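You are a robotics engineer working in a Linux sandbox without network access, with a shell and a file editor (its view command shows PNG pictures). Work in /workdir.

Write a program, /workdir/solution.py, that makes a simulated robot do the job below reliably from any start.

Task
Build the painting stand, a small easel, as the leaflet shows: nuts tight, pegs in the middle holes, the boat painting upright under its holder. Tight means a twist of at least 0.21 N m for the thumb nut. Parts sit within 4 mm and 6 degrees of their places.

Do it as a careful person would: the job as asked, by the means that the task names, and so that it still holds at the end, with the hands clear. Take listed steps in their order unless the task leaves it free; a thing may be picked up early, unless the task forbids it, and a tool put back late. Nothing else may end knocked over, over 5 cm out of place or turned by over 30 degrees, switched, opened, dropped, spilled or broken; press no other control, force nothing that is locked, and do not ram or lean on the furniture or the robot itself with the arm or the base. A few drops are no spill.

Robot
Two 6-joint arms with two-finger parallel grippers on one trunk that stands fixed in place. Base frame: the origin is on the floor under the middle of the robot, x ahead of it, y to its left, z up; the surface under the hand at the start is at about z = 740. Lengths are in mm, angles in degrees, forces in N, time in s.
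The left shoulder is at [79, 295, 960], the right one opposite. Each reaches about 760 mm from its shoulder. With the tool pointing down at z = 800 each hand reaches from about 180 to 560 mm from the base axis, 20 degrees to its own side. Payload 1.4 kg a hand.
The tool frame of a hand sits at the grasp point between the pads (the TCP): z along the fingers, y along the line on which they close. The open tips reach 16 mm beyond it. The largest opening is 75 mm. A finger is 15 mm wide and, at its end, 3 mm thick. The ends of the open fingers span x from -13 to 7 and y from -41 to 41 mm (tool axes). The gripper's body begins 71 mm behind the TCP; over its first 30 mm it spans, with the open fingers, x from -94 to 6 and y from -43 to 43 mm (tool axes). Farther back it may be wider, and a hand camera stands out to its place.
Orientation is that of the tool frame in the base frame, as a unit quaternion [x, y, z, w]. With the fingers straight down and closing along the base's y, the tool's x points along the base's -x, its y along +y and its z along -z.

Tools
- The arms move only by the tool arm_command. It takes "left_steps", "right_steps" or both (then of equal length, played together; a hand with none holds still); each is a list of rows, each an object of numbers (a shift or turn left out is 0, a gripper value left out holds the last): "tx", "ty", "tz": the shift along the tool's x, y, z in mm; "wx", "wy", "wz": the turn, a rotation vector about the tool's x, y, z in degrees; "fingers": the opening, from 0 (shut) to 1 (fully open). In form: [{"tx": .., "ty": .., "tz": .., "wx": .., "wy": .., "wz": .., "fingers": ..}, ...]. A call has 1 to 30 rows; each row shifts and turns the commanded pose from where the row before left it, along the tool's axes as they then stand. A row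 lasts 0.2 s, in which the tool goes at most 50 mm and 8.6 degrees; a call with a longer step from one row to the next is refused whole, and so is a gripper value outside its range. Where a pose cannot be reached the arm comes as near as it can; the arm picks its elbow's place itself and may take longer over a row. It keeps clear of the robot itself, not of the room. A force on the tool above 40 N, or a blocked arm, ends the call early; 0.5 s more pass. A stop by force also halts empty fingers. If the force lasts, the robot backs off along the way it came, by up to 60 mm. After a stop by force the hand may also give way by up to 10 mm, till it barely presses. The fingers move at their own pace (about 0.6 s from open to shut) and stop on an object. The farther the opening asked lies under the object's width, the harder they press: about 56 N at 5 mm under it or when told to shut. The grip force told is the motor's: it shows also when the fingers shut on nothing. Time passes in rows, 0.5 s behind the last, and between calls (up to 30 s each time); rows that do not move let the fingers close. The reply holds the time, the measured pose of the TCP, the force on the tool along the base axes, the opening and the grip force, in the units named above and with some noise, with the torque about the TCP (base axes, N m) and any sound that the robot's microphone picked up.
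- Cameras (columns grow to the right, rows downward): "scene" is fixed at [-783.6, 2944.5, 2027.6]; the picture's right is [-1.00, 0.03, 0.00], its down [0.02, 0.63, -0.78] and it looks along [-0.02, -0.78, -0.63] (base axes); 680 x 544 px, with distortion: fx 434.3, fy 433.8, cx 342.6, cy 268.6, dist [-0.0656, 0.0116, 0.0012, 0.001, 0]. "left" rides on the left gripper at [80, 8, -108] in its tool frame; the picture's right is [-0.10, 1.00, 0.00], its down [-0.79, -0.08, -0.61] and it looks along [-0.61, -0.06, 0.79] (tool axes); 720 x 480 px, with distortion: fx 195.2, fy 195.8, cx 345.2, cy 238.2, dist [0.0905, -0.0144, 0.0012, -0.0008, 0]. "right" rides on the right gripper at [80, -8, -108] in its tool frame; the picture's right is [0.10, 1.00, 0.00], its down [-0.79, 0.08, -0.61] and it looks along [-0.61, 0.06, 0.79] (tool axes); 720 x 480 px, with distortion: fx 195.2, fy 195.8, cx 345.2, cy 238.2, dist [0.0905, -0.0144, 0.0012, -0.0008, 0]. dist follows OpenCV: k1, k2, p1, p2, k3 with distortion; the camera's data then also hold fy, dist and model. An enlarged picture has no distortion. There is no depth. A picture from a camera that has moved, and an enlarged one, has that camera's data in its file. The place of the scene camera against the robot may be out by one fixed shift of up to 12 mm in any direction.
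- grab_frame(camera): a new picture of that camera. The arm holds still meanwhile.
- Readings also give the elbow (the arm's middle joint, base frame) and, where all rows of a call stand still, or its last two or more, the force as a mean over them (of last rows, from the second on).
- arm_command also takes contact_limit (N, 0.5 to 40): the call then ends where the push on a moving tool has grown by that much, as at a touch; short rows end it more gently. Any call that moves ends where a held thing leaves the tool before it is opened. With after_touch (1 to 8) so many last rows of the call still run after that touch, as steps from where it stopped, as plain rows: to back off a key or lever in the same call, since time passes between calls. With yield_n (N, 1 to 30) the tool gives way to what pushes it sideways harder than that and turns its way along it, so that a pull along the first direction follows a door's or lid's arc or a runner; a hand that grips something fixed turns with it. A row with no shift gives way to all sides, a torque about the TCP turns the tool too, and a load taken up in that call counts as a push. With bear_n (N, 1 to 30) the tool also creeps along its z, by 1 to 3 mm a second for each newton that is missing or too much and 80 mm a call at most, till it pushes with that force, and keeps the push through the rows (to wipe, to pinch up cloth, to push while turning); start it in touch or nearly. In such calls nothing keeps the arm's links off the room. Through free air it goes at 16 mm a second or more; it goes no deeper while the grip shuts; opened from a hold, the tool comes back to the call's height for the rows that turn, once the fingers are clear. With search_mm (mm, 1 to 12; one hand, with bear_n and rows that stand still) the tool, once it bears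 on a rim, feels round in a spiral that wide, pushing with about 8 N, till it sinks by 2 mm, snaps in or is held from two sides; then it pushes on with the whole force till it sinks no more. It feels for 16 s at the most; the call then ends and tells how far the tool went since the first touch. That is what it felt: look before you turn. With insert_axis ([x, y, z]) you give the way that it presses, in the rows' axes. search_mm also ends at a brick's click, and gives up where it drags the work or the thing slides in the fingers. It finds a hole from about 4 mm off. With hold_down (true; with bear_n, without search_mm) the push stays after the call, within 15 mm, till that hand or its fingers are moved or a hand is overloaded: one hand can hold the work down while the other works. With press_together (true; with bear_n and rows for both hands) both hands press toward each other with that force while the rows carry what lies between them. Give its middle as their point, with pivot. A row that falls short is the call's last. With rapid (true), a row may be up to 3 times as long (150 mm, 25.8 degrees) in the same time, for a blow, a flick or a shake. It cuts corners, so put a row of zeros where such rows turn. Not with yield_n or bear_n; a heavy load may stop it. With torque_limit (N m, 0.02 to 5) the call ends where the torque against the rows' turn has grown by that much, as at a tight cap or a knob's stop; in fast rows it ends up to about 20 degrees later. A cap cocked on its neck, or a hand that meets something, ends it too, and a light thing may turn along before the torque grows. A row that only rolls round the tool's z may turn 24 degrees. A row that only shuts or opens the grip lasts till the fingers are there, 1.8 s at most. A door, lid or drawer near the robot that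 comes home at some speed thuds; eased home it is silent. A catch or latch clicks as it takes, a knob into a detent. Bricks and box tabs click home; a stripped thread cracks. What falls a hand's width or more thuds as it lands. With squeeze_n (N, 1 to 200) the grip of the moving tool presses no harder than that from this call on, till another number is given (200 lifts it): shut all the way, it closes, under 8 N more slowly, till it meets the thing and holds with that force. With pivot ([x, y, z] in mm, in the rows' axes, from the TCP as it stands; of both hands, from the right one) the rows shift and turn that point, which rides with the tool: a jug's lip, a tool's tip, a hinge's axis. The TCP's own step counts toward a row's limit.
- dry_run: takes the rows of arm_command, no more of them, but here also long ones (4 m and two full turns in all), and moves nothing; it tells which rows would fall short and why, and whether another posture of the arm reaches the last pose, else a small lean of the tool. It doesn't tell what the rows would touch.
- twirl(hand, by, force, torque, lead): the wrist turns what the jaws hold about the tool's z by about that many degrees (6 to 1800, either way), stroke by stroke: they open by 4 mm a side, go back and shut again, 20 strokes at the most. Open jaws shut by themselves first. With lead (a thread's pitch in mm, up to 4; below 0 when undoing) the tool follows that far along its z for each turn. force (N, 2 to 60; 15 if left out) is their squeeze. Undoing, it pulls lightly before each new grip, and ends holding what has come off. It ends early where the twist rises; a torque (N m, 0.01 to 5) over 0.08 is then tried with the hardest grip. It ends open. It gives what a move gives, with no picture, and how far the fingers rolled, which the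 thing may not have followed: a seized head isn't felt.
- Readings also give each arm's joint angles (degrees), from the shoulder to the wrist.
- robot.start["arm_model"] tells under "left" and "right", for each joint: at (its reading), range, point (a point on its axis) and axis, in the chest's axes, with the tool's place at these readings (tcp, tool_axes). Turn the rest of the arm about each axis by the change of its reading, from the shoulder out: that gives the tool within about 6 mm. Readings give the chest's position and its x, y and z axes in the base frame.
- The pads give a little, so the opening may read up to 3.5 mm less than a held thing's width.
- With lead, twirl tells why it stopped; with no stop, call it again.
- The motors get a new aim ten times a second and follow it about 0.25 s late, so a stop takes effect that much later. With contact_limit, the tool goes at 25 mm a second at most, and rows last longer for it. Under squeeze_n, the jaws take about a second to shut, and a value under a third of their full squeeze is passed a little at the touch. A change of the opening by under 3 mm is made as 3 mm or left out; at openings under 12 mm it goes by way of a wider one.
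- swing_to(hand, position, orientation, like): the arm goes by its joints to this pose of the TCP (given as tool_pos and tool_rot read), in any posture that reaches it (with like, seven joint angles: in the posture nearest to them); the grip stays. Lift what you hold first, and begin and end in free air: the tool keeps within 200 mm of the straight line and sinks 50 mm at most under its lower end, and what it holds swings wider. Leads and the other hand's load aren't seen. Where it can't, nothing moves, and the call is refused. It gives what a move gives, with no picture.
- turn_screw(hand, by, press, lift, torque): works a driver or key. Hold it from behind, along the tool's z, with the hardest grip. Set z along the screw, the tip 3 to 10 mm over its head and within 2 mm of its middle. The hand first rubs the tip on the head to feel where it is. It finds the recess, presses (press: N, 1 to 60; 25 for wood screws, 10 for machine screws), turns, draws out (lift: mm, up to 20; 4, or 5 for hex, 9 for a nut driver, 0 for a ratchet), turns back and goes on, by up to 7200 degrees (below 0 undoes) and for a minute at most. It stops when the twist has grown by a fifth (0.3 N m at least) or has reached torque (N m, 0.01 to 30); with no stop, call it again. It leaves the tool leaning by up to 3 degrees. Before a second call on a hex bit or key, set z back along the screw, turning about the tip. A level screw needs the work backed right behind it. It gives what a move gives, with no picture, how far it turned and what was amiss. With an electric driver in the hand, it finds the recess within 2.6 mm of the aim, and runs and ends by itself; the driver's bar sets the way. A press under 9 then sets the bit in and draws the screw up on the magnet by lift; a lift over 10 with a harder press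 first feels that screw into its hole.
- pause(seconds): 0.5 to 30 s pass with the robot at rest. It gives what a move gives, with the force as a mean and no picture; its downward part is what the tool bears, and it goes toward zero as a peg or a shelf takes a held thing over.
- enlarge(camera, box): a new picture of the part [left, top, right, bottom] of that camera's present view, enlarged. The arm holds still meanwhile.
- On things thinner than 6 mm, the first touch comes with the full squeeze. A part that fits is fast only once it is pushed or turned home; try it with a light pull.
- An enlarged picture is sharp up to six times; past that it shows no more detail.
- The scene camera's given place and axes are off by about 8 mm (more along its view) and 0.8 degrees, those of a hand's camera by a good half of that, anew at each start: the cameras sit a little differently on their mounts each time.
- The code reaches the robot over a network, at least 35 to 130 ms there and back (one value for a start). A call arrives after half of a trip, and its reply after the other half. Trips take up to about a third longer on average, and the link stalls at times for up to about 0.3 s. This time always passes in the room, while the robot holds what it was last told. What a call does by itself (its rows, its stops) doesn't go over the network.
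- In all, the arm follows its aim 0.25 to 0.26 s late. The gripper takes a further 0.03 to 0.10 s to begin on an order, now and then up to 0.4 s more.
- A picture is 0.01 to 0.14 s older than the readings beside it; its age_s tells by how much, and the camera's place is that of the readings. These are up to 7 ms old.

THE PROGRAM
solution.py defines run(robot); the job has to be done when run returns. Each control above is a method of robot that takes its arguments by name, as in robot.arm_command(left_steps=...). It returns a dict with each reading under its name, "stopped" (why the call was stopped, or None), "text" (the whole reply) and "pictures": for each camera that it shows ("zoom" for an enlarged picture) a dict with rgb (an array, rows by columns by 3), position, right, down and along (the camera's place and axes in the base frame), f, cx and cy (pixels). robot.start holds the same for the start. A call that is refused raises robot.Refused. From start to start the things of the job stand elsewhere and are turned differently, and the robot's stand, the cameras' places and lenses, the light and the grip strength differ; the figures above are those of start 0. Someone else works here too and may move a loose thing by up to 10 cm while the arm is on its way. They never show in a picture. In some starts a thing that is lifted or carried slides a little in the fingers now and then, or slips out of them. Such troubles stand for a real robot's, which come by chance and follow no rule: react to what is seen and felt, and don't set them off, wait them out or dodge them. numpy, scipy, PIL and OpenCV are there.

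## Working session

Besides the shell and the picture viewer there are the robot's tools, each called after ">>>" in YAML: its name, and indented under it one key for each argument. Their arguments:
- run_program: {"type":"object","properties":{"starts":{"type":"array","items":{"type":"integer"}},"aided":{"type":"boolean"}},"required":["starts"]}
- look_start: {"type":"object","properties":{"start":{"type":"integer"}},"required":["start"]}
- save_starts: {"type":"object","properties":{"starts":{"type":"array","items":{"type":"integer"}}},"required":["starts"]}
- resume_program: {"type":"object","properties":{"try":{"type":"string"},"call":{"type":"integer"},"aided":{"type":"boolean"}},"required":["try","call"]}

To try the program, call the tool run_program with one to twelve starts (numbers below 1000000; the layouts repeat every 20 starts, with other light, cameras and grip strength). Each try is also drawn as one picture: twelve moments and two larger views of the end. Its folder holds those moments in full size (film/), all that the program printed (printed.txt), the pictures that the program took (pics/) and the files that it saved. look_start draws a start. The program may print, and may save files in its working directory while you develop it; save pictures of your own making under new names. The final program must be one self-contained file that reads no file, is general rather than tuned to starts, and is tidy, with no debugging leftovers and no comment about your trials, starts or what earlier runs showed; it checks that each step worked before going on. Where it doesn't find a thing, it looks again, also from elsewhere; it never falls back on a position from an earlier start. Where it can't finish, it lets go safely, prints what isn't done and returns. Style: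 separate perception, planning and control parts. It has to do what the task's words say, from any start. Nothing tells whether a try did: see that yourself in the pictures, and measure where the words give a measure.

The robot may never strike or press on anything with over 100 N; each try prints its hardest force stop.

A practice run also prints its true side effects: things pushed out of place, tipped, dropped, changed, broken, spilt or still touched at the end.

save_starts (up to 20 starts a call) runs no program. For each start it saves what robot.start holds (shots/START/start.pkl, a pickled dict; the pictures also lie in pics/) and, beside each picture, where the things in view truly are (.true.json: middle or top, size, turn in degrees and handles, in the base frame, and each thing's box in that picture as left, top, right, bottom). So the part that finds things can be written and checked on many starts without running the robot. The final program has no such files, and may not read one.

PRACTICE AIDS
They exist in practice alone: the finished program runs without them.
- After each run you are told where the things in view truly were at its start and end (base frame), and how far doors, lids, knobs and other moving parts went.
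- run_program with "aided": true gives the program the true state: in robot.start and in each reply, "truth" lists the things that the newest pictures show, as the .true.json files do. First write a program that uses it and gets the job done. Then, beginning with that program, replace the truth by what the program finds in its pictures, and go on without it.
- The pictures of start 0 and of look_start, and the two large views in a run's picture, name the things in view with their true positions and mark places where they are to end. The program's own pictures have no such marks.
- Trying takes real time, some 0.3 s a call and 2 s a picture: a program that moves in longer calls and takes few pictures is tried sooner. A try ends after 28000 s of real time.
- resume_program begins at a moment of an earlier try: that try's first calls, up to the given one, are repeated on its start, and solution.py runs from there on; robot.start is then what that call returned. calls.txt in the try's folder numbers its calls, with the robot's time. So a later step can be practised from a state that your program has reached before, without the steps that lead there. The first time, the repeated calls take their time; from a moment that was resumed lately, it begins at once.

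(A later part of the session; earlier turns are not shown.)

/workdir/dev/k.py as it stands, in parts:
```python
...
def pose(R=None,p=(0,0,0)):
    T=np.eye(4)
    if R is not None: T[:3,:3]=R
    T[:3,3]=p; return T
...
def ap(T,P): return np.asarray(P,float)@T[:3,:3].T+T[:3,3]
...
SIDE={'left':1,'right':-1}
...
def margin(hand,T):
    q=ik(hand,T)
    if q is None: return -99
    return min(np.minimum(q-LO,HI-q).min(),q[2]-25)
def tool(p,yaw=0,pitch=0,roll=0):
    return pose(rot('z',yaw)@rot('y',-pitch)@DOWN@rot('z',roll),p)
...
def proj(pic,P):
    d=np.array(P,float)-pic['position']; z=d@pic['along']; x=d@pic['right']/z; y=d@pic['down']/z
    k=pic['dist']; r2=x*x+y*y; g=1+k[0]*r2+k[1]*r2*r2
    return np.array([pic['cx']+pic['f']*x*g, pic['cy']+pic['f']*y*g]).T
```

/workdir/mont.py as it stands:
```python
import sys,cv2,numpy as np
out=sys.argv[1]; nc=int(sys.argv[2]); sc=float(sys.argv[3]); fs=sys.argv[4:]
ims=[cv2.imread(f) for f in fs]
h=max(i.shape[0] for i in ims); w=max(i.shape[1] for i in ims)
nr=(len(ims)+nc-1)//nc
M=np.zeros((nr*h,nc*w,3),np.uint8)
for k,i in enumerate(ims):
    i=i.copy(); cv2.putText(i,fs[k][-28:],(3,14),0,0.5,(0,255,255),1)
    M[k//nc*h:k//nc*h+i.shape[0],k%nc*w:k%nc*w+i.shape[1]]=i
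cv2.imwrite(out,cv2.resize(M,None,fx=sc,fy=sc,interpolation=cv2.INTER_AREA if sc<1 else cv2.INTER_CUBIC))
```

View /workdir/v/a.png

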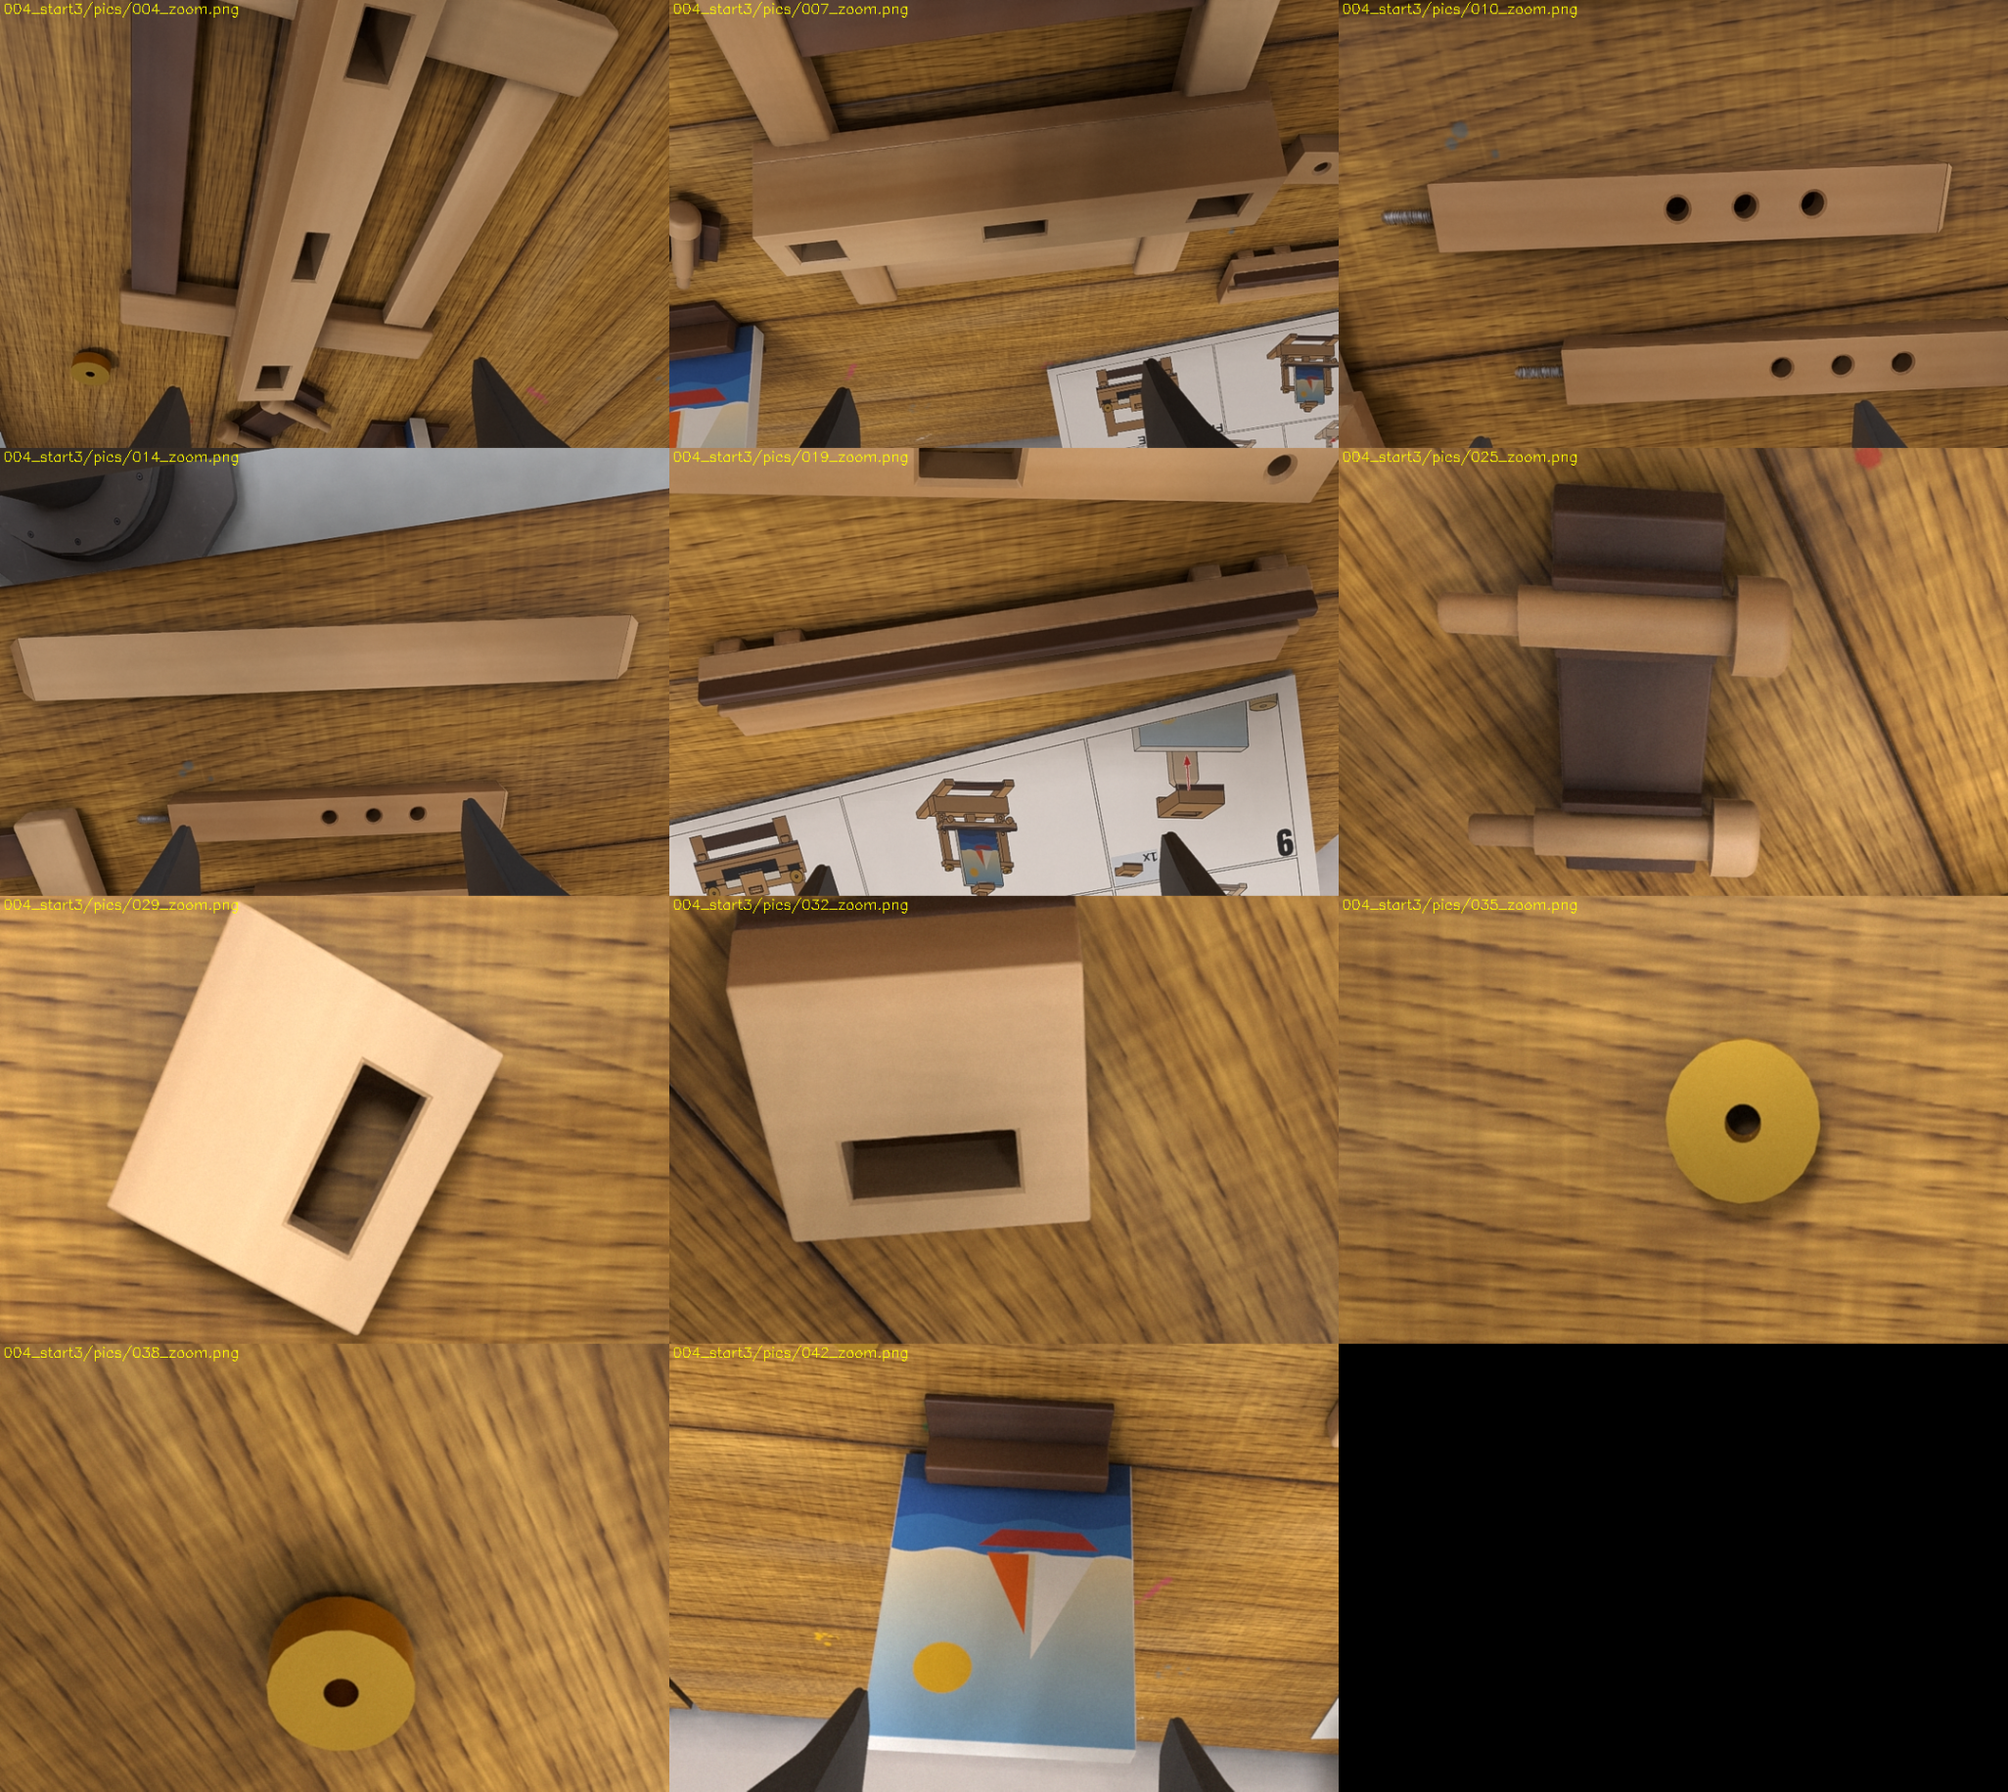

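```bash
cd /workdir; cat dev/k.py > solution.py; cat >> solution.py <<'E'
def run(robot):
    th=robot.start['truth']
    def get(n,k=0): return [np.array(t['centre']) for t in th if t['name']==n][k]
    def go(h,T): return robot.swing_to(hand=h,position=list(T[:3,3]),orientation=list(Rot.from_matrix(T[:3,:3]).as_quat()))
    def shoot(h,P,yaw,pitch,dist,sizes,el=22):
        R=tool((0,0,0),yaw,pitch)
        d=ap(R,[-math.sin(math.radians(el-5)),0,math.cos(math.radians(el-5))])
        eye=np.array(P)-dist*d
        T=pose(R[:3,:3],eye-ap(R,[80,8*SIDE[h],-108]))
        print('shoot',P,yaw,pitch,T[:3,3].round(),eye.round(),round(margin(h,T)))
        try: r=go(h,T)
        except robot.Refused as e: print(e); return
        r=robot.grab_frame(camera=h); pic=r['pictures'][h]
        for dP,size in sizes:
            u,v=proj(pic,np.array(P)+dP); w=size/dist*195*0.5
            robot.enlarge(camera=h,box=[max(0,u-w),max(0,v-w*2/3),min(720,u+w),v+w*2/3])
    B=get('easel base')
    shoot('left',B+[-110,0,0],-5,50,200,[((0,0,0),330)])
    shoot('left',B+[-110,0,0],-5,20,220,[((0,0,0),330),((0,0,30),100)])
    shoot('left',B+[0,0,0],-50,10,340,[((0,0,0),470)])
    shoot('left',B+[0,0,0],-70,35,340,[((0,0,0),470)])
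    L=np.array([675,372,873.])
    shoot('left',L+[-50,-15,-60],16,30,220,[((0,0,0),190),((-35,140,0),190),((35,-140,0),190)])
    shoot('left',get('canvas ledge')+[0,-100,0],0,50,200,[((0,0,0),110)])
    shoot('left',get('cross rail'),0,0,290,[((0,0,0),330)])
    go('left',tool((300,350,1000)))
    shoot('right',get('canvas ledge')+[0,-125,0],60,50,260,[((0,0,0),130)])
    shoot('right',B+[0,0,0],70,30,340,[((0,0,0),470)])
    shoot('right',get('thumb nut',0),45,55,170,[((0,0,0),100)])
    shoot('right',get('canvas holder'),-20,55,180,[((0,0,0),130)])
E
```

```text
(no output)
```

>>> run_program:
  starts: [1]
  aided: true

```text
start 1: the program crashed; ended at 12 s after 28 calls; force stops 1, the hardest at 40 N; side effects: none; picture: runs/005_start1/film.png
truly, at the start (base frame, mm): easel base middle [445.0, -19.0, 775.0], turned 176.0 degrees; easel upright middle [275.0, 339.0, 749.0], turned 10.0 degrees; ledge peg middle [263.0, -185.0, 758.0], turned -95.0 degrees; easel upright middle [349.0, 294.0, 749.0], turned -4.0 degrees; ledge peg middle [258.0, -246.0, 758.0], turned -95.0 degrees; easel mast middle [200.0, 354.0, 746.0], turned 4.0 degrees; cross rail middle [412.0, 327.0, 747.0], turned -90.0 degrees; canvas ledge middle [473.0, 302.0, 755.0], turned -94.0 degrees; canvas holder middle [370.0, -428.0, 751.0], turned -78.0 degrees; boat painting middle [461.0, -310.0, 836.0], turned -74.0 degrees; thumb nut middle [268.0, 69.0, 747.0], turned -123.0 degrees; thumb nut middle [282.0, -301.0, 747.0], turned -21.0 degrees; peg rest middle [256.0, -215.0, 749.0], turned -95.0 degrees; slotted rest middle [461.0, -310.0, 755.0], turned -74.0 degrees; leaflet middle [675.0, 372.0, 873.0], turned -74.0 degrees
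truly, at the end (base frame, mm): easel base middle [445.0, -19.0, 775.0], turned 176.0 degrees; easel upright middle [275.0, 339.0, 749.0], turned 10.0 degrees; ledge peg middle [263.0, -185.0, 758.0], turned -95.0 degrees; easel upright middle [349.0, 294.0, 749.0], turned -4.0 degrees; ledge peg middle [258.0, -246.0, 758.0], turned -95.0 degrees; easel mast middle [200.0, 354.0, 746.0], turned 4.0 degrees; cross rail middle [412.0, 327.0, 747.0], turned -90.0 degrees; canvas ledge middle [473.0, 302.0, 755.0], turned -94.0 degrees; canvas holder middle [370.0, -428.0, 751.0], turned -78.0 degrees; boat painting middle [468.0, -332.0, 836.0], turned -73.0 degrees; thumb nut middle [268.0, 69.0, 747.0], turned -123.0 degrees; thumb nut middle [282.0, -301.0, 747.0], turned -21.0 degrees; slotted rest middle [461.0, -310.0, 755.0], turned -74.0 degrees; peg rest middle [256.0, -215.0, 749.0], turned -95.0 degrees; leaflet middle [675.0, 372.0, 873.0], turned -74.0 degrees
shoot [335. -19. 775.] -5 50 [285. -23. 845.] [152.  -3. 853.] 45
it found no way there; nothing moved
shoot [335. -19. 775.] -5 20 [314. -25. 877.] [203.  -7. 951.] 42
it found no way there; nothing moved
shoot [445. -19. 775.] -50 10 [402.  19. 985.] [ 346.   99. 1078.] 3
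it found no way there; nothing moved
shoot [445. -19. 775.] -70 35 [389. 110. 942.] [353. 233. 984.] 49
shoot [625. 357. 813.] 16 30 [591. 339. 910.] [470. 313. 963.] 39
shoot [473. 202. 755.] 0 50 [423. 194. 825.] [289. 202. 833.] 31
shoot [412. 327. 747.] 0 0 [407. 319. 916.] [ 327.  327. 1024.] 20
shoot [473. 177. 755.] 60 50 [413.  90. 848.] [353. -30. 857.] 70
shoot [445. -19. 775.] 70 30 [ 395. -134.  953.] [ 360. -253. 1007.] 40
shoot [268.  69. 747.] 45 55 [243.  55. 803.] [154. -45. 800.] 31
it found no way there; nothing moved
shoot [ 370. -428.  751.] -20 55 [ 338. -408.  810.] [ 209. -369.  807.] 6
Traceback (most recent call last):
  File "solution.py", line 71, in run
    shoot('right',get('canvas holder'),-20,55,180,[((0,0,0),130)])
    ~~~~~^^^^^^^^^^^^^^^^^^^^^^^^^^^^^^^^^^^^^^^^^^^^^^^^^^^^^^^^^
  File "solution.py", line 57, in shoot
    robot.enlarge(camera=h,box=[max(0,u-w),max(0,v-w*2/3),min(720,u+w),v+w*2/3])
    ~~~~~~~~~~~~~^^^^^^^^^^^^^^^^^^^^^^^^^^^^^^^^^^^^^^^^^^^^^^^^^^^^^^^^^^^^^^^
Refused: -45170.07699713566 is not a number from 0 to 720
```

```bash
cd /workdir; python3 mont.py v/a.png 3 0.95 runs/005_start1/pics/*zoom.png
```

```text
(no output)
```

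View /workdir/v/a.png

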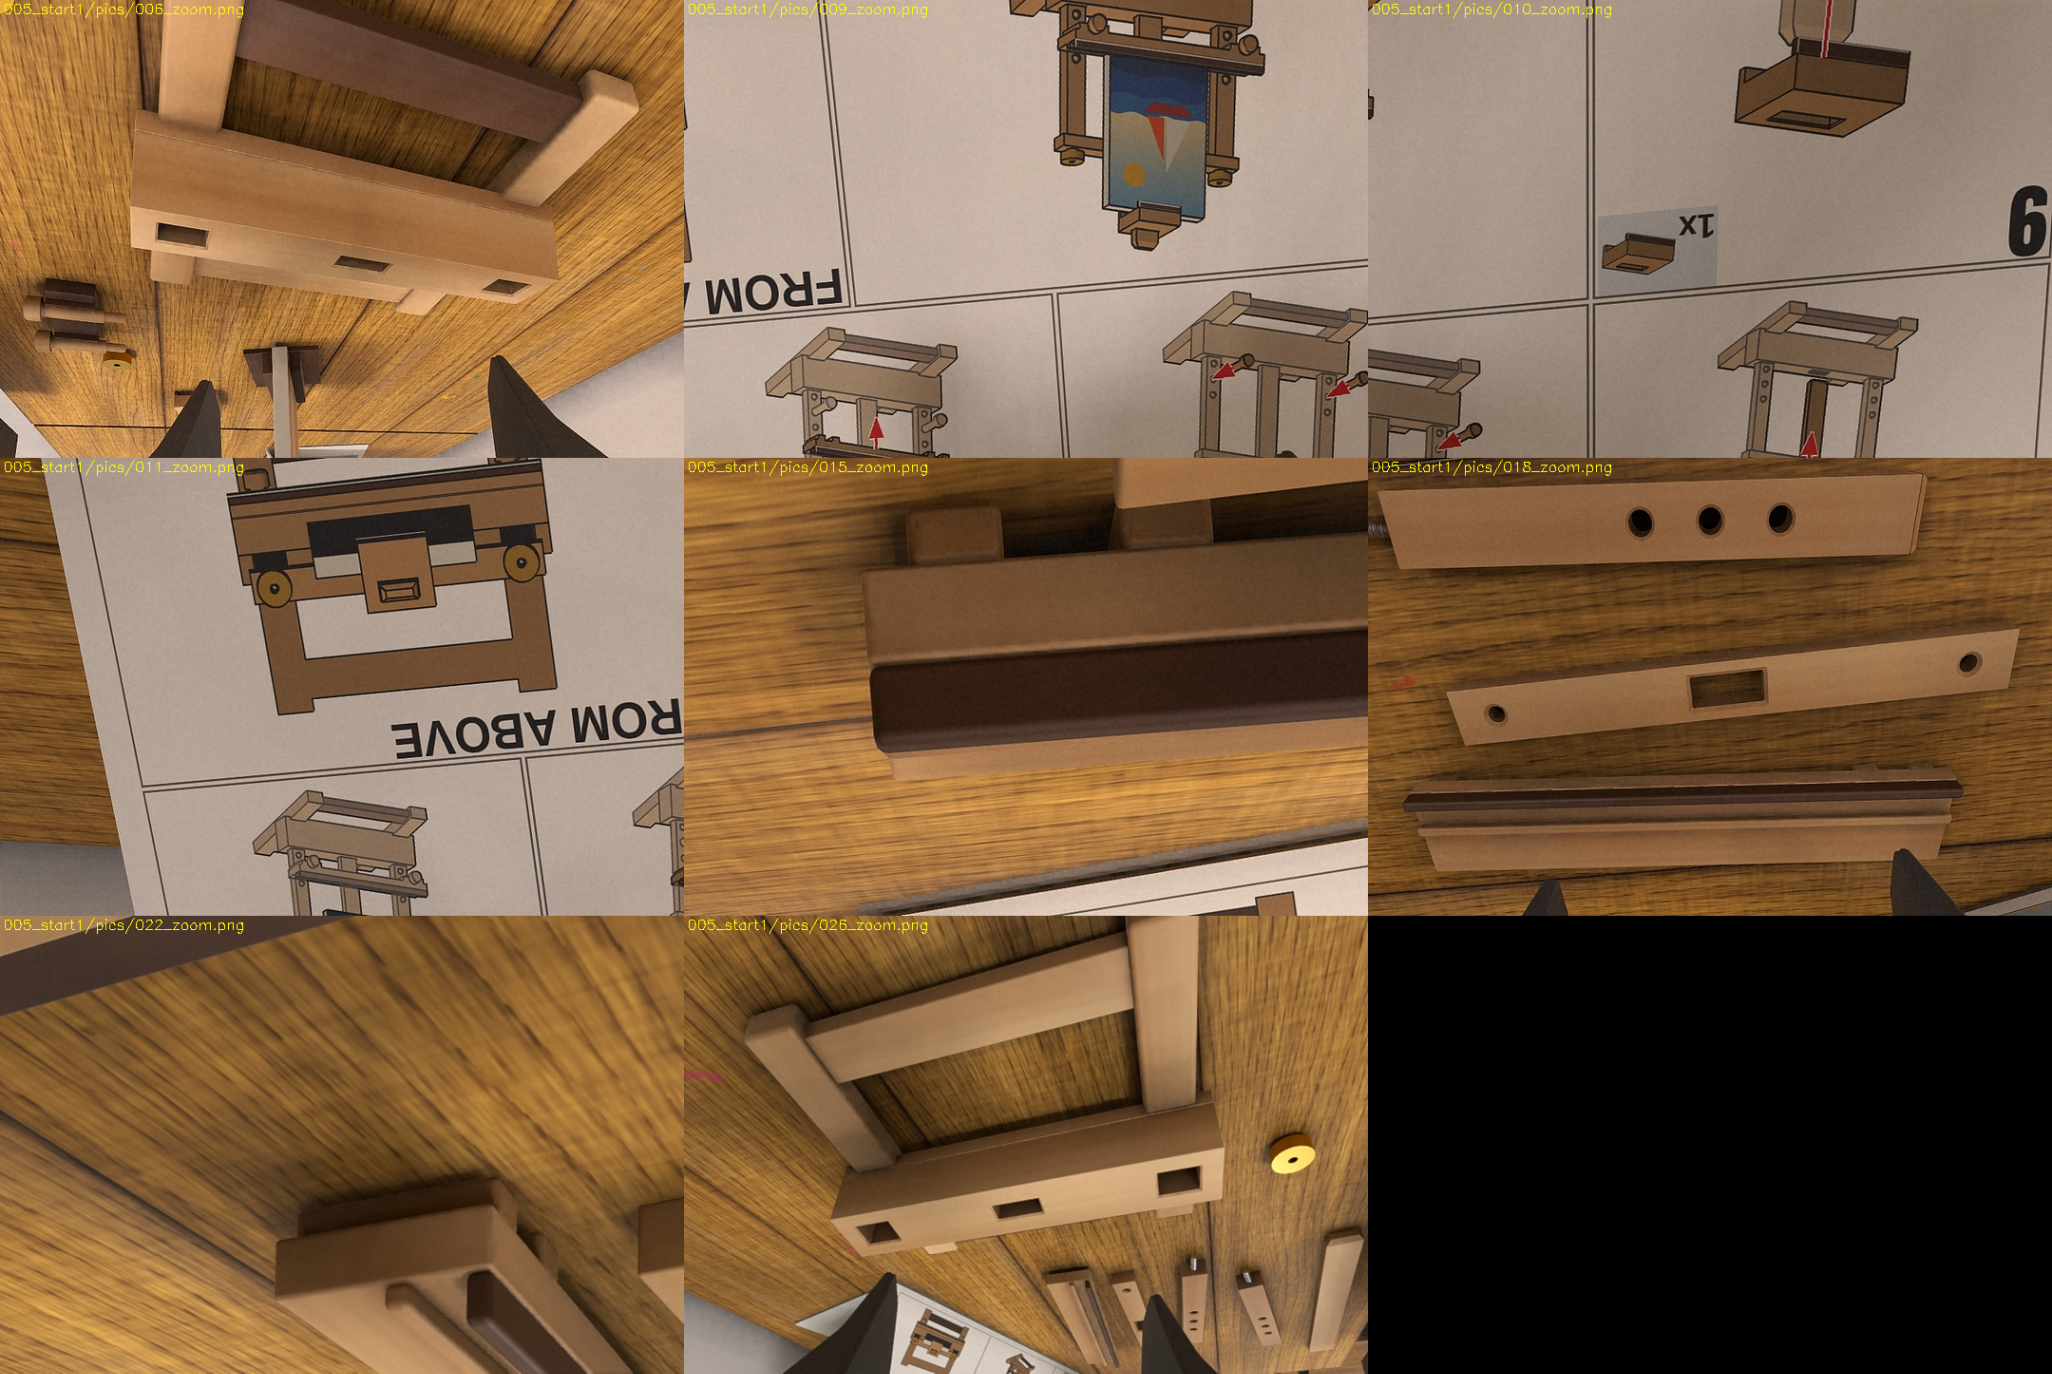

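```bash
cd /workdir; python3 - <<'E'
import cv2,numpy as np
out=[]
for f in ['runs/005_start1/pics/026_zoom.png','runs/004_start3/pics/019_zoom.png','shots/4/pics/000_right.png','shots/13/pics/000_right.png']:
    im=cv2.imread(f)[:480].astype(np.float32); g=cv2.GaussianBlur(im,(0,0),0.8)+4
    B,G,R=np.log(g[...,0]),np.log(g[...,1]),np.log(g[...,2])
    a=(B-G); b=(G-R); c=(B-G)-1.0*(G-R)
    def n(x,lo,hi): return cv2.cvtColor(np.clip((x-lo)/(hi-lo)*255,0,255).astype(np.uint8),cv2.COLOR_GRAY2BGR)
    out.append(np.hstack([im.astype(np.uint8),n(a,-1,0),n(b,-.6,0),n(c,-.6,.3)]))
cv2.imwrite('v/a.png',cv2.resize(np.vstack(out),None,fx=.7,fy=.7,interpolation=cv2.INTER_AREA))
E
```

```text
(no output)
```

View /workdir/v/a.png

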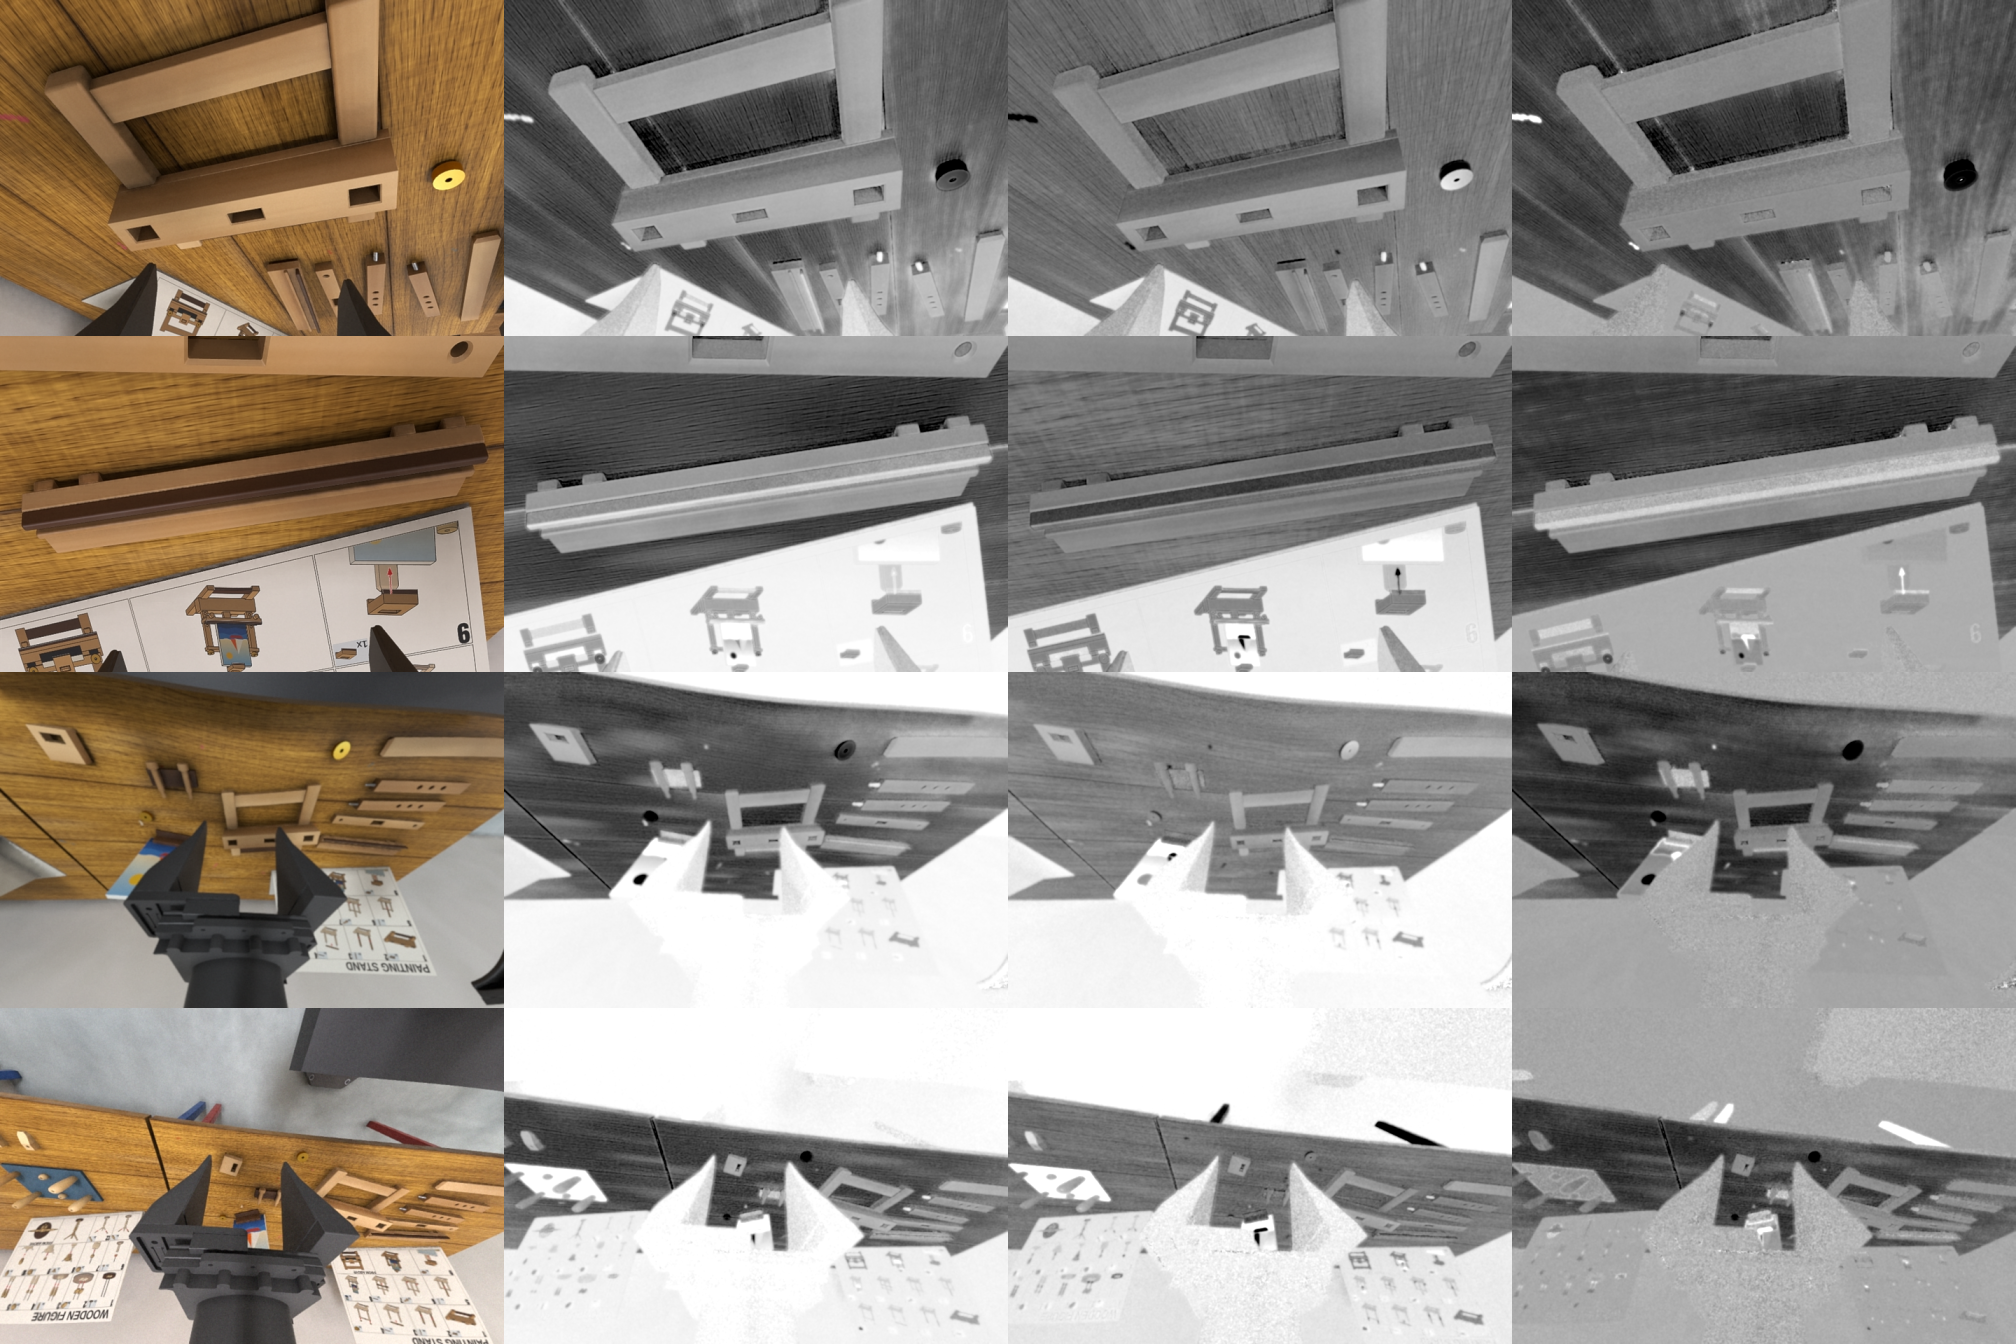

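```bash
cd /workdir; mkdir -p src; cat > src/10_geometry.py <<'E'
import itertools
import math

import cv2
import numpy as np
from scipy import ndimage
from scipy.optimize import least_squares
from scipy.spatial import ConvexHull
from scipy.spatial.transform import Rotation

# =============================================================================
# Geometry: poses are 4 x 4 matrices, lengths are in mm and angles in degrees
# =============================================================================

X, Y, Z = np.eye(3)


def unit(v):
    return np.asarray(v, float) / np.linalg.norm(v)


def shift(x=0.0, y=0.0, z=0.0):
    T = np.eye(4)
    T[:3, 3] = x, y, z
    return T


def turn(axis, degrees):
    T = np.eye(4)
    T[:3, :3] = cv2.Rodrigues(unit(axis) * math.radians(degrees))[0]
    return T


def frame(x, z, origin=(0, 0, 0)):
    """The pose with this z axis and an x axis as near to x as can be."""
    T = shift(*origin)
    T[:3, 2] = unit(z)
    T[:3, 1] = unit(np.cross(z, x))
    T[:3, 0] = np.cross(T[:3, 1], T[:3, 2])
    return T


def inv(T):
    U = np.eye(4)
    U[:3, :3] = T[:3, :3].T
    U[:3, 3] = -T[:3, :3].T @ T[:3, 3]
    return U


def apply(T, points):
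    return np.asarray(points, float) @ T[:3, :3].T + T[:3, 3]


def from_step(step):
    """The pose of six numbers: a shift and a rotation vector."""
    T = shift(*step[:3])
    T[:3, :3] = cv2.Rodrigues(np.radians(np.asarray(step[3:], float)))[0]
    return T


def to_step(T):
    return np.r_[T[:3, 3], Rotation.from_matrix(T[:3, :3]).as_rotvec(degrees=True)]


def gap(A, B):
    """How far two poses are apart: (mm, degrees)."""
    step = to_step(inv(A) @ B)
    return np.linalg.norm(step[:3]), np.linalg.norm(step[3:])


def blend(A, B, share):
    return A @ from_step(to_step(inv(A) @ B) * share)


def heading(v):
    return math.degrees(math.atan2(v[1], v[0]))


def wrap(angle, period=360):
    return (angle + period / 2) % period - period / 2


class Solid:
    """A convex body of one colour, given by its corners."""

    def __init__(self, corners, tone="wood"):
        self.corners = np.asarray(corners, float)
        self.tone = tone
        planes = []
        for plane in ConvexHull(self.corners).equations:
            if not any(np.abs(plane - other).max() < 1e-4 for other in planes):
                planes.append(plane)
        self.planes = np.array(planes)
        on = np.abs(self.corners @ self.planes[:, :3].T + self.planes[:, 3]) < 1e-3
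        self.edges = []
        for i, j in itertools.combinations(range(len(planes)), 2):
            ends = self.corners[on[:, i] & on[:, j]]
            if len(ends) == 2:
                self.edges.append([ends[0], ends[1], planes[i][:3], planes[j][:3]])


def box(xs, ys, zs, tone="wood", at=np.eye(4)):
    return Solid(apply(at, list(itertools.product(xs, ys, zs))), tone)


def ring(radius, sides=16):
    angles = np.arange(sides) * 2 * np.pi / sides
    return np.c_[np.cos(angles), np.sin(angles), np.zeros(sides)] * radius


def rod(radius, zs, tone="wood", sides=16):
    return Solid(np.vstack([ring(radius, sides) + z * Z for z in zs]), tone)


def oblong(width, depth):
    return np.array([[-1, -1, 0], [1, -1, 0], [1, 1, 0], [-1, 1, 0]]) * [width / 2, depth / 2, 0]


class Shape:
    """A part: solids, and openings given as (outline, pose of the face with z outward)."""

    def __init__(self, solids, openings=()):
        self.solids = solids
        edges = [edge for solid in solids for edge in solid.edges]
        self.first_opening = len(edges)
        for outline, face in openings:
            loop = apply(face, outline)
            edges += [[a, b, face[:3, 2], face[:3, 2]] for a, b in zip(loop, np.roll(loop, -1, 0))]
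        self.edges = np.array(edges)
        self.planes = np.vstack([solid.planes for solid in solids])
        self.first_planes = np.cumsum([0] + [len(solid.planes) for solid in solids[:-1]])
        self.corners = np.vstack([solid.corners for solid in solids])
        self.middle = (self.corners.min(0) + self.corners.max(0)) / 2

    def distance(self, points):
        """About how far these points lie outside (negative: inside)."""
        beyond = points @ self.planes[:, :3].T + self.planes[:, 3]
        return np.maximum.reduceat(beyond, self.first_planes, axis=1).min(1)

    def cast(self, eye, rays):
        """Where rays from the eye first meet the shape: (share of the ray, solid, normal)."""
        slope = rays @ self.planes[:, :3].T
        slope[np.abs(slope) < 1e-9] = 1e-9
        cross = -(self.planes[:, :3] @ eye + self.planes[:, 3]) / slope
        entries = np.where(slope < 0, cross, -np.inf)
        enter = np.maximum.reduceat(entries, self.first_planes, axis=1)
        leave = np.minimum.reduceat(np.where(slope > 0, cross, np.inf), self.first_planes, axis=1)
        enter[(enter > leave) | (enter < 0)] = np.inf
        share = enter.min(1)
        face = (entries == share[:, None]).argmax(1)
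        return share, enter.argmin(1), self.planes[face, :3]
E
cat > src/40_view.py <<'E'


# =============================================================================
# Perception: pictures, and fitting the parts' edges to them
# =============================================================================

# How each material shows: log brightness, yellowness and warmth, against pale wood.
TONES = {"wood": (0, 0, 0), "dark": (-1.1, -0.15, -0.1), "brass": (0, 0.7, 0.7),
         "steel": (-0.4, 0, -0.45), "canvas": (0.1, 0, -0.7), "robot": (-1.3, 0, -0.55),
         "table": (-0.3, 0.28, 0.45), "room": (0, 0, -0.5)}
CONTRAST = np.array([0.22, 0.07, 0.16])


class View:
    """One picture with its lens; pose is the camera's (x right, y down, z along)."""

    def __init__(self, picture, pose):
        self.rgb, self.pose = picture["rgb"], pose
        self.f = np.array([picture["f"], picture.get("fy", picture["f"])], float)
        self.centre = np.array([picture["cx"], picture["cy"]], float)
        self.dist = np.array(picture.get("dist", np.zeros(5)), float)
        self.size = np.array(self.rgb.shape[1::-1])
        soft = cv2.GaussianBlur(self.rgb.astype(np.float32), (0, 0), 0.8)
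        r, g, b = np.log(soft + 8).transpose(2, 0, 1)
        self.tones = np.dstack([(r + 2 * g + b) / 4, 2 * g - r - b, r - b])

    def project(self, points):
        """Pixels of points given in the base frame; far outside for what the lens cannot see."""
        local = apply(inv(self.pose), points)
        depth = np.maximum(local[..., 2], 1e-3)
        x, y = local[..., 0] / depth, local[..., 1] / depth
        k1, k2, p1, p2, k3 = self.dist
        r2 = np.minimum(x * x + y * y, 4.0)
        gain = 1 + r2 * (k1 + r2 * (k2 + r2 * k3))
        u = x * gain + 2 * p1 * x * y + p2 * (r2 + 2 * x * x)
        v = y * gain + p1 * (r2 + 2 * y * y) + 2 * p2 * x * y
        return np.clip(np.stack([u, v], -1) * self.f + self.centre, -1e4, 1e4)

    def rays(self, pixels):
        lens = np.array([[self.f[0], 0, self.centre[0]], [0, self.f[1], self.centre[1]], [0, 0, 1]])
        flat = cv2.undistortPoints(np.reshape(pixels, (-1, 1, 2)).astype(float), lens, self.dist)[:, 0]
        return np.c_[flat, np.ones(len(flat))] @ self.pose[:3, :3].T

    def shows(self, pixels, border=3):
        return ((pixels > border) & (pixels < self.size - 1 - border)).all(-1)

    def sample(self, pixels):
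        pixels = pixels.astype(np.float32)
        return cv2.remap(self.tones, pixels[..., 0], pixels[..., 1], cv2.INTER_LINEAR,
                         borderMode=cv2.BORDER_REPLICATE)


def trace(bodies, eye, rays):
    """What rays meet first among (shape, pose) bodies: (share of the ray, tone, material)."""
    with np.errstate(divide="ignore", invalid="ignore"):
        ground = eye + rays * ((TABLE - eye[2]) / rays[:, 2])[:, None]
    on_table = (rays[:, 2] < 0) & (ground[:, 0] > 100) & (ground[:, 0] < 900)
    material = np.where(on_table, "table", "room").astype(object)
    nearest, shade = np.full(len(rays), np.inf), np.zeros(len(rays))
    for shape, pose in bodies:
        share, solid, normal = shape.cast(apply(inv(pose), eye), rays @ pose[:3, :3])
        hit = share < nearest
        nearest[hit] = share[hit]
        material[hit] = [shape.solids[i].tone for i in solid[hit]]
        shade[hit] = 0.5 * (normal[hit] @ pose[2, :3] - 1)
    tone = np.array([TONES[name] for name in material], float).reshape(-1, 3)
    return nearest, tone + np.outer(shade, [1, 0, -0.15]), material


class Outline:
    """Points on the edges of a part that a view should show, with the step of tone due there."""

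    def __init__(self, view, shape, pose, others=(), spacing=7.0):
        self.view = view
        eye = view.pose[:3, 3]
        a, b, n0, n1 = shape.edges.transpose(1, 0, 2)
        to_eye = apply(inv(pose), eye) - (a + b) / 2
        sees0, sees1 = (n0 * to_eye).sum(1) > 0, (n1 * to_eye).sum(1) > 0
        opening = np.arange(len(a)) >= shape.first_opening
        rounded = ((n0 * n1).sum(1) > 0.85) & ~opening
        shown = np.where(rounded, sees0 != sees1, sees0 | sees1)
        length = np.linalg.norm(view.project(apply(pose, a)) - view.project(apply(pose, b)), axis=1)
        counts = np.where(shown & (length > 1), np.clip(np.round(length / spacing), 1, 90), 0).astype(int)
        edge = np.repeat(np.arange(len(a)), counts)
        share = (np.arange(len(edge)) - np.repeat(np.cumsum(counts) - counts, counts) + 0.5) / counts[edge]
        local = a[edge] + (b - a)[edge] * share[:, None]
        points = apply(pose, local)
        pixels = view.project(points)
        along = view.project(apply(pose, local + (b - a)[edge] * 1e-3)) - pixels
        along /= np.linalg.norm(along, axis=1, keepdims=True) + 1e-12
        normal = np.c_[-along[:, 1], along[:, 0]]
        keep = np.flatnonzero(view.shows(pixels))
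        step = np.zeros((0, 3))
        if len(keep):
            rays = np.vstack([points[keep] - eye, view.rays(pixels[keep] + 2 * normal[keep]),
                              view.rays(pixels[keep] - 2 * normal[keep])])
            reach, tone, material = trace([(shape, pose), *others], eye, rays)
            reach, tone, material = reach.reshape(3, -1), tone.reshape(3, -1, 3), material.reshape(3, -1)
            step = tone[1] - tone[2]
            step[opening[edge[keep]]] = (0.9, 0, 0)
            free = (1 - reach[0]) * np.linalg.norm(rays[:len(keep)], axis=1) < 0.8
            free &= np.abs(step).sum(1) > 1e-3
            if shape.solids[0].tone != "robot":
                free &= (material != "robot").all(0)
            keep, step = keep[free], step[free] / CONTRAST
        self.local, self.pixels, self.normal, self.along = local[keep], pixels[keep], normal[keep], along[keep]
        self.step, self.edge = step, edge[keep]

    def evidence(self, reach):
        """How much like the due edge the picture is at whole pixels to either side of each point."""
        offsets = np.arange(-reach - 3, reach + 4)
        line = self.pixels[:, None] + offsets[:, None] * self.normal[:, None]
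        profile = sum(self.view.sample(line + k * self.along[:, None]) for k in (-2.5, -0.8, 0.8, 2.5))
        profile /= 4 * CONTRAST
        near, wide = profile[:, 4:-2] - profile[:, 2:-4], profile[:, 6:] - profile[:, :-6]
        due = np.linalg.norm(self.step, axis=1)[:, None]
        size = np.linalg.norm(near, axis=2)
        agrees = (near * self.step[:, None]).sum(2) / (size * due + 1e-9)
        trust = np.clip(due / 2.5, 0, 0.9)
        lasting = np.clip((near * wide).sum(2) / (size * size + 1e-9), 0.2, 1.3)
        return size, size * lasting * (1 - trust + trust * np.clip(agrees + 0.2, 0, 1))

    def peaks(self, reach):
        """Likely edges beside each point: (offsets in pixels, weights from 0 to 1)."""
        size, worth = self.evidence(reach + 1)
        before, here, after = size[:, :-2], size[:, 1:-1], size[:, 2:]
        weight = np.where((here > before) & (here >= after), worth[:, 1:-1] ** 2, 0)
        offset = np.arange(-reach, reach + 1) + (after - before) / (2 * (2 * here - before - after) + 1e-9)
        best = np.argsort(-weight, axis=1)[:, :4]
        weight = np.take_along_axis(weight, best, 1)
        weight = weight / (weight + 1) * (weight / (weight[:, :1] + 1e-9)) ** 0.5
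        return np.clip(np.take_along_axis(offset, best, 1), -reach - 1, reach + 1), weight
E
cat > build.sh <<'E'
#!/bin/bash
cd /workdir
cat src/*.py > lib.py
if [ -n "$1" ]; then cat lib.py dev/harness.py $1 > solution.py; else cp lib.py solution.py; fi
python3 -c "import ast;ast.parse(open('solution.py').read())"
E
chmod +x build.sh; touch dev/harness.py
cat > dev/util.py <<'E'
import sys,json,glob,pickle,time
sys.path.insert(0,'/workdir')
from lib import *
np.set_printoptions(precision=2,suppress=True,linewidth=170)
def loadview(f):
    f=f[:-4] if f.endswith('.png') else f
    p=json.load(open(f+'.json')); p['rgb']=cv2.imread(f+'.png')[...,::-1]
    return View(p,frame(p['right'],p['along'],p['position']))
def draw(view,outs,sc=1,cols=((0,255,0),(255,0,255),(255,255,0),(0,0,255))):
    im=cv2.resize(np.ascontiguousarray(view.rgb[...,::-1]),None,fx=sc,fy=sc,interpolation=cv2.INTER_CUBIC)
    for k,o in enumerate(outs):
        for p,t in zip(o.pixels,o.along):
            a=((p-t*1.2+.5)*sc-.5)*16; b=((p+t*1.2+.5)*sc-.5)*16
            cv2.line(im,tuple(a.astype(int)),tuple(b.astype(int)),cols[k%len(cols)],1,cv2.LINE_AA,4)
    return im
def sheet(ims,nc,f='v/a.png',sc=1):
    h=max(i.shape[0] for i in ims); w=max(i.shape[1] for i in ims); nr=(len(ims)+nc-1)//nc
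    M=np.zeros((nr*h,nc*w,3),np.uint8)
    for k,i in enumerate(ims): M[k//nc*h:k//nc*h+i.shape[0],k%nc*w:k%nc*w+i.shape[1]]=i
    if sc!=1: M=cv2.resize(M,None,fx=sc,fy=sc,interpolation=cv2.INTER_AREA)
    cv2.imwrite('/workdir/'+f,M)
E
cat > src/20_kit.py <<'E'
TABLE = 740.0
E
./build.sh
cat > dev/bp.py <<'E'
from util import *
# rough back-projection of clicked pixels, pose from known corner points
def pnp(v,obj,pix):
    def res(s):
        return (v.project(apply(from_step(s[:6]),obj(s[6:])))-pix).ravel()
    return res
v1=loadview('runs/005_start1/pics/026_zoom'); v2=loadview('runs/005_start1/pics/006_zoom'); v3=loadview('runs/004_start3/pics/004_zoom')
B=shift(445,-19,740)@turn(Z,176)
def bp(v,B,px,z):
    r=v.rays(np.array(px,float)); e=v.pose[:3,3]
    return apply(inv(B),e+r*((740+z-e[2])/r[:,2])[:,None])
k=1/.95
def c(l,ox,oy): return [((x-ox)*k,(y-oy)*k) for x,y in l]
print(bp(v1,B,c([(832,1218),(1222,1146),(1223,1198),(862,1256),(1155,1172),(1202,1165),(1203,1192),(1158,1198),(993,1206),(1040,1197),(856,1226),(890,1220)],684,916),66))
print(bp(v1,B,c([(744,1037),(783,1026),(858,1172),(897,1162),(1143,1113),(1195,1103)],684,916),20))
print(bp(v2,B,c([(130,206),(557,276),(543,300),(132,246),(155,222),(208,230),(208,249),(155,241)],0,0),66))
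print(bp(v2,B,c([(604,102),(638,108),(500,190),(540,206),(160,118),(220,128),(152,282),(190,285),(396,310),(420,315)],0,0),20))
E
cd dev; cd ..; PYTHONPATH=dev python3 dev/bp.py
```

```text
Traceback (most recent call last):
  File "/workdir/dev/bp.py", line 1, in <module>
    from util import *
  File "/workdir/dev/util.py", line 3, in <module>
    from lib import *
  File "/workdir/lib.py", line 4, in <module>
    import cv2
ModuleNotFoundError: No module named 'cv2'
```

```bash
cd /workdir; python3 dev/bp.py
```

```text
[[-140.82  -25.52   66.  ]
 [ 112.26   10.82   66.  ]
 [ 118.54  -34.73   66.  ]
 [-145.81  -76.32   66.  ]
 [  77.81   -5.56   66.  ]
 [ 103.37   -2.97   66.  ]
 [ 106.2   -27.37   66.  ]
 [  79.94  -30.     66.  ]
 [ -24.45  -25.64   66.  ]
 [   7.74  -20.15   66.  ]
 [-128.71  -36.7    66.  ]
 [-100.48  -32.59   66.  ]]
[[-141.12   78.39   20.  ]
 [-115.04   80.85   20.  ]
 [-135.12  -33.91   20.  ]
 [-100.78  -27.54   20.  ]
 [  72.06   -6.32   20.  ]
 [ 102.28   -2.89   20.  ]]
[[ 121.29  -18.26   66.  ]
 [-138.27  -22.82   66.  ]
 [-151.78    5.38   66.  ]
 [ 120.6    14.92   66.  ]
 [ 109.39   -9.14   66.  ]
 [  82.79   -9.87   66.  ]
 [  80.74    6.85   66.  ]
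 [ 108.88    7.09   66.  ]]
[[-103.56 -105.06   20.  ]
 [-124.11 -107.57   20.  ]
 [ -92.08  -35.92   20.  ]
 [-127.62  -30.81   20.  ]
 [ 109.83  -30.59   20.  ]
 [  80.38  -33.08   20.  ]
 [ 109.53  126.53   20.  ]
 [  81.2   123.62   20.  ]
 [ -98.2   120.07   20.  ]
 [-124.42  123.18   20.  ]]
```

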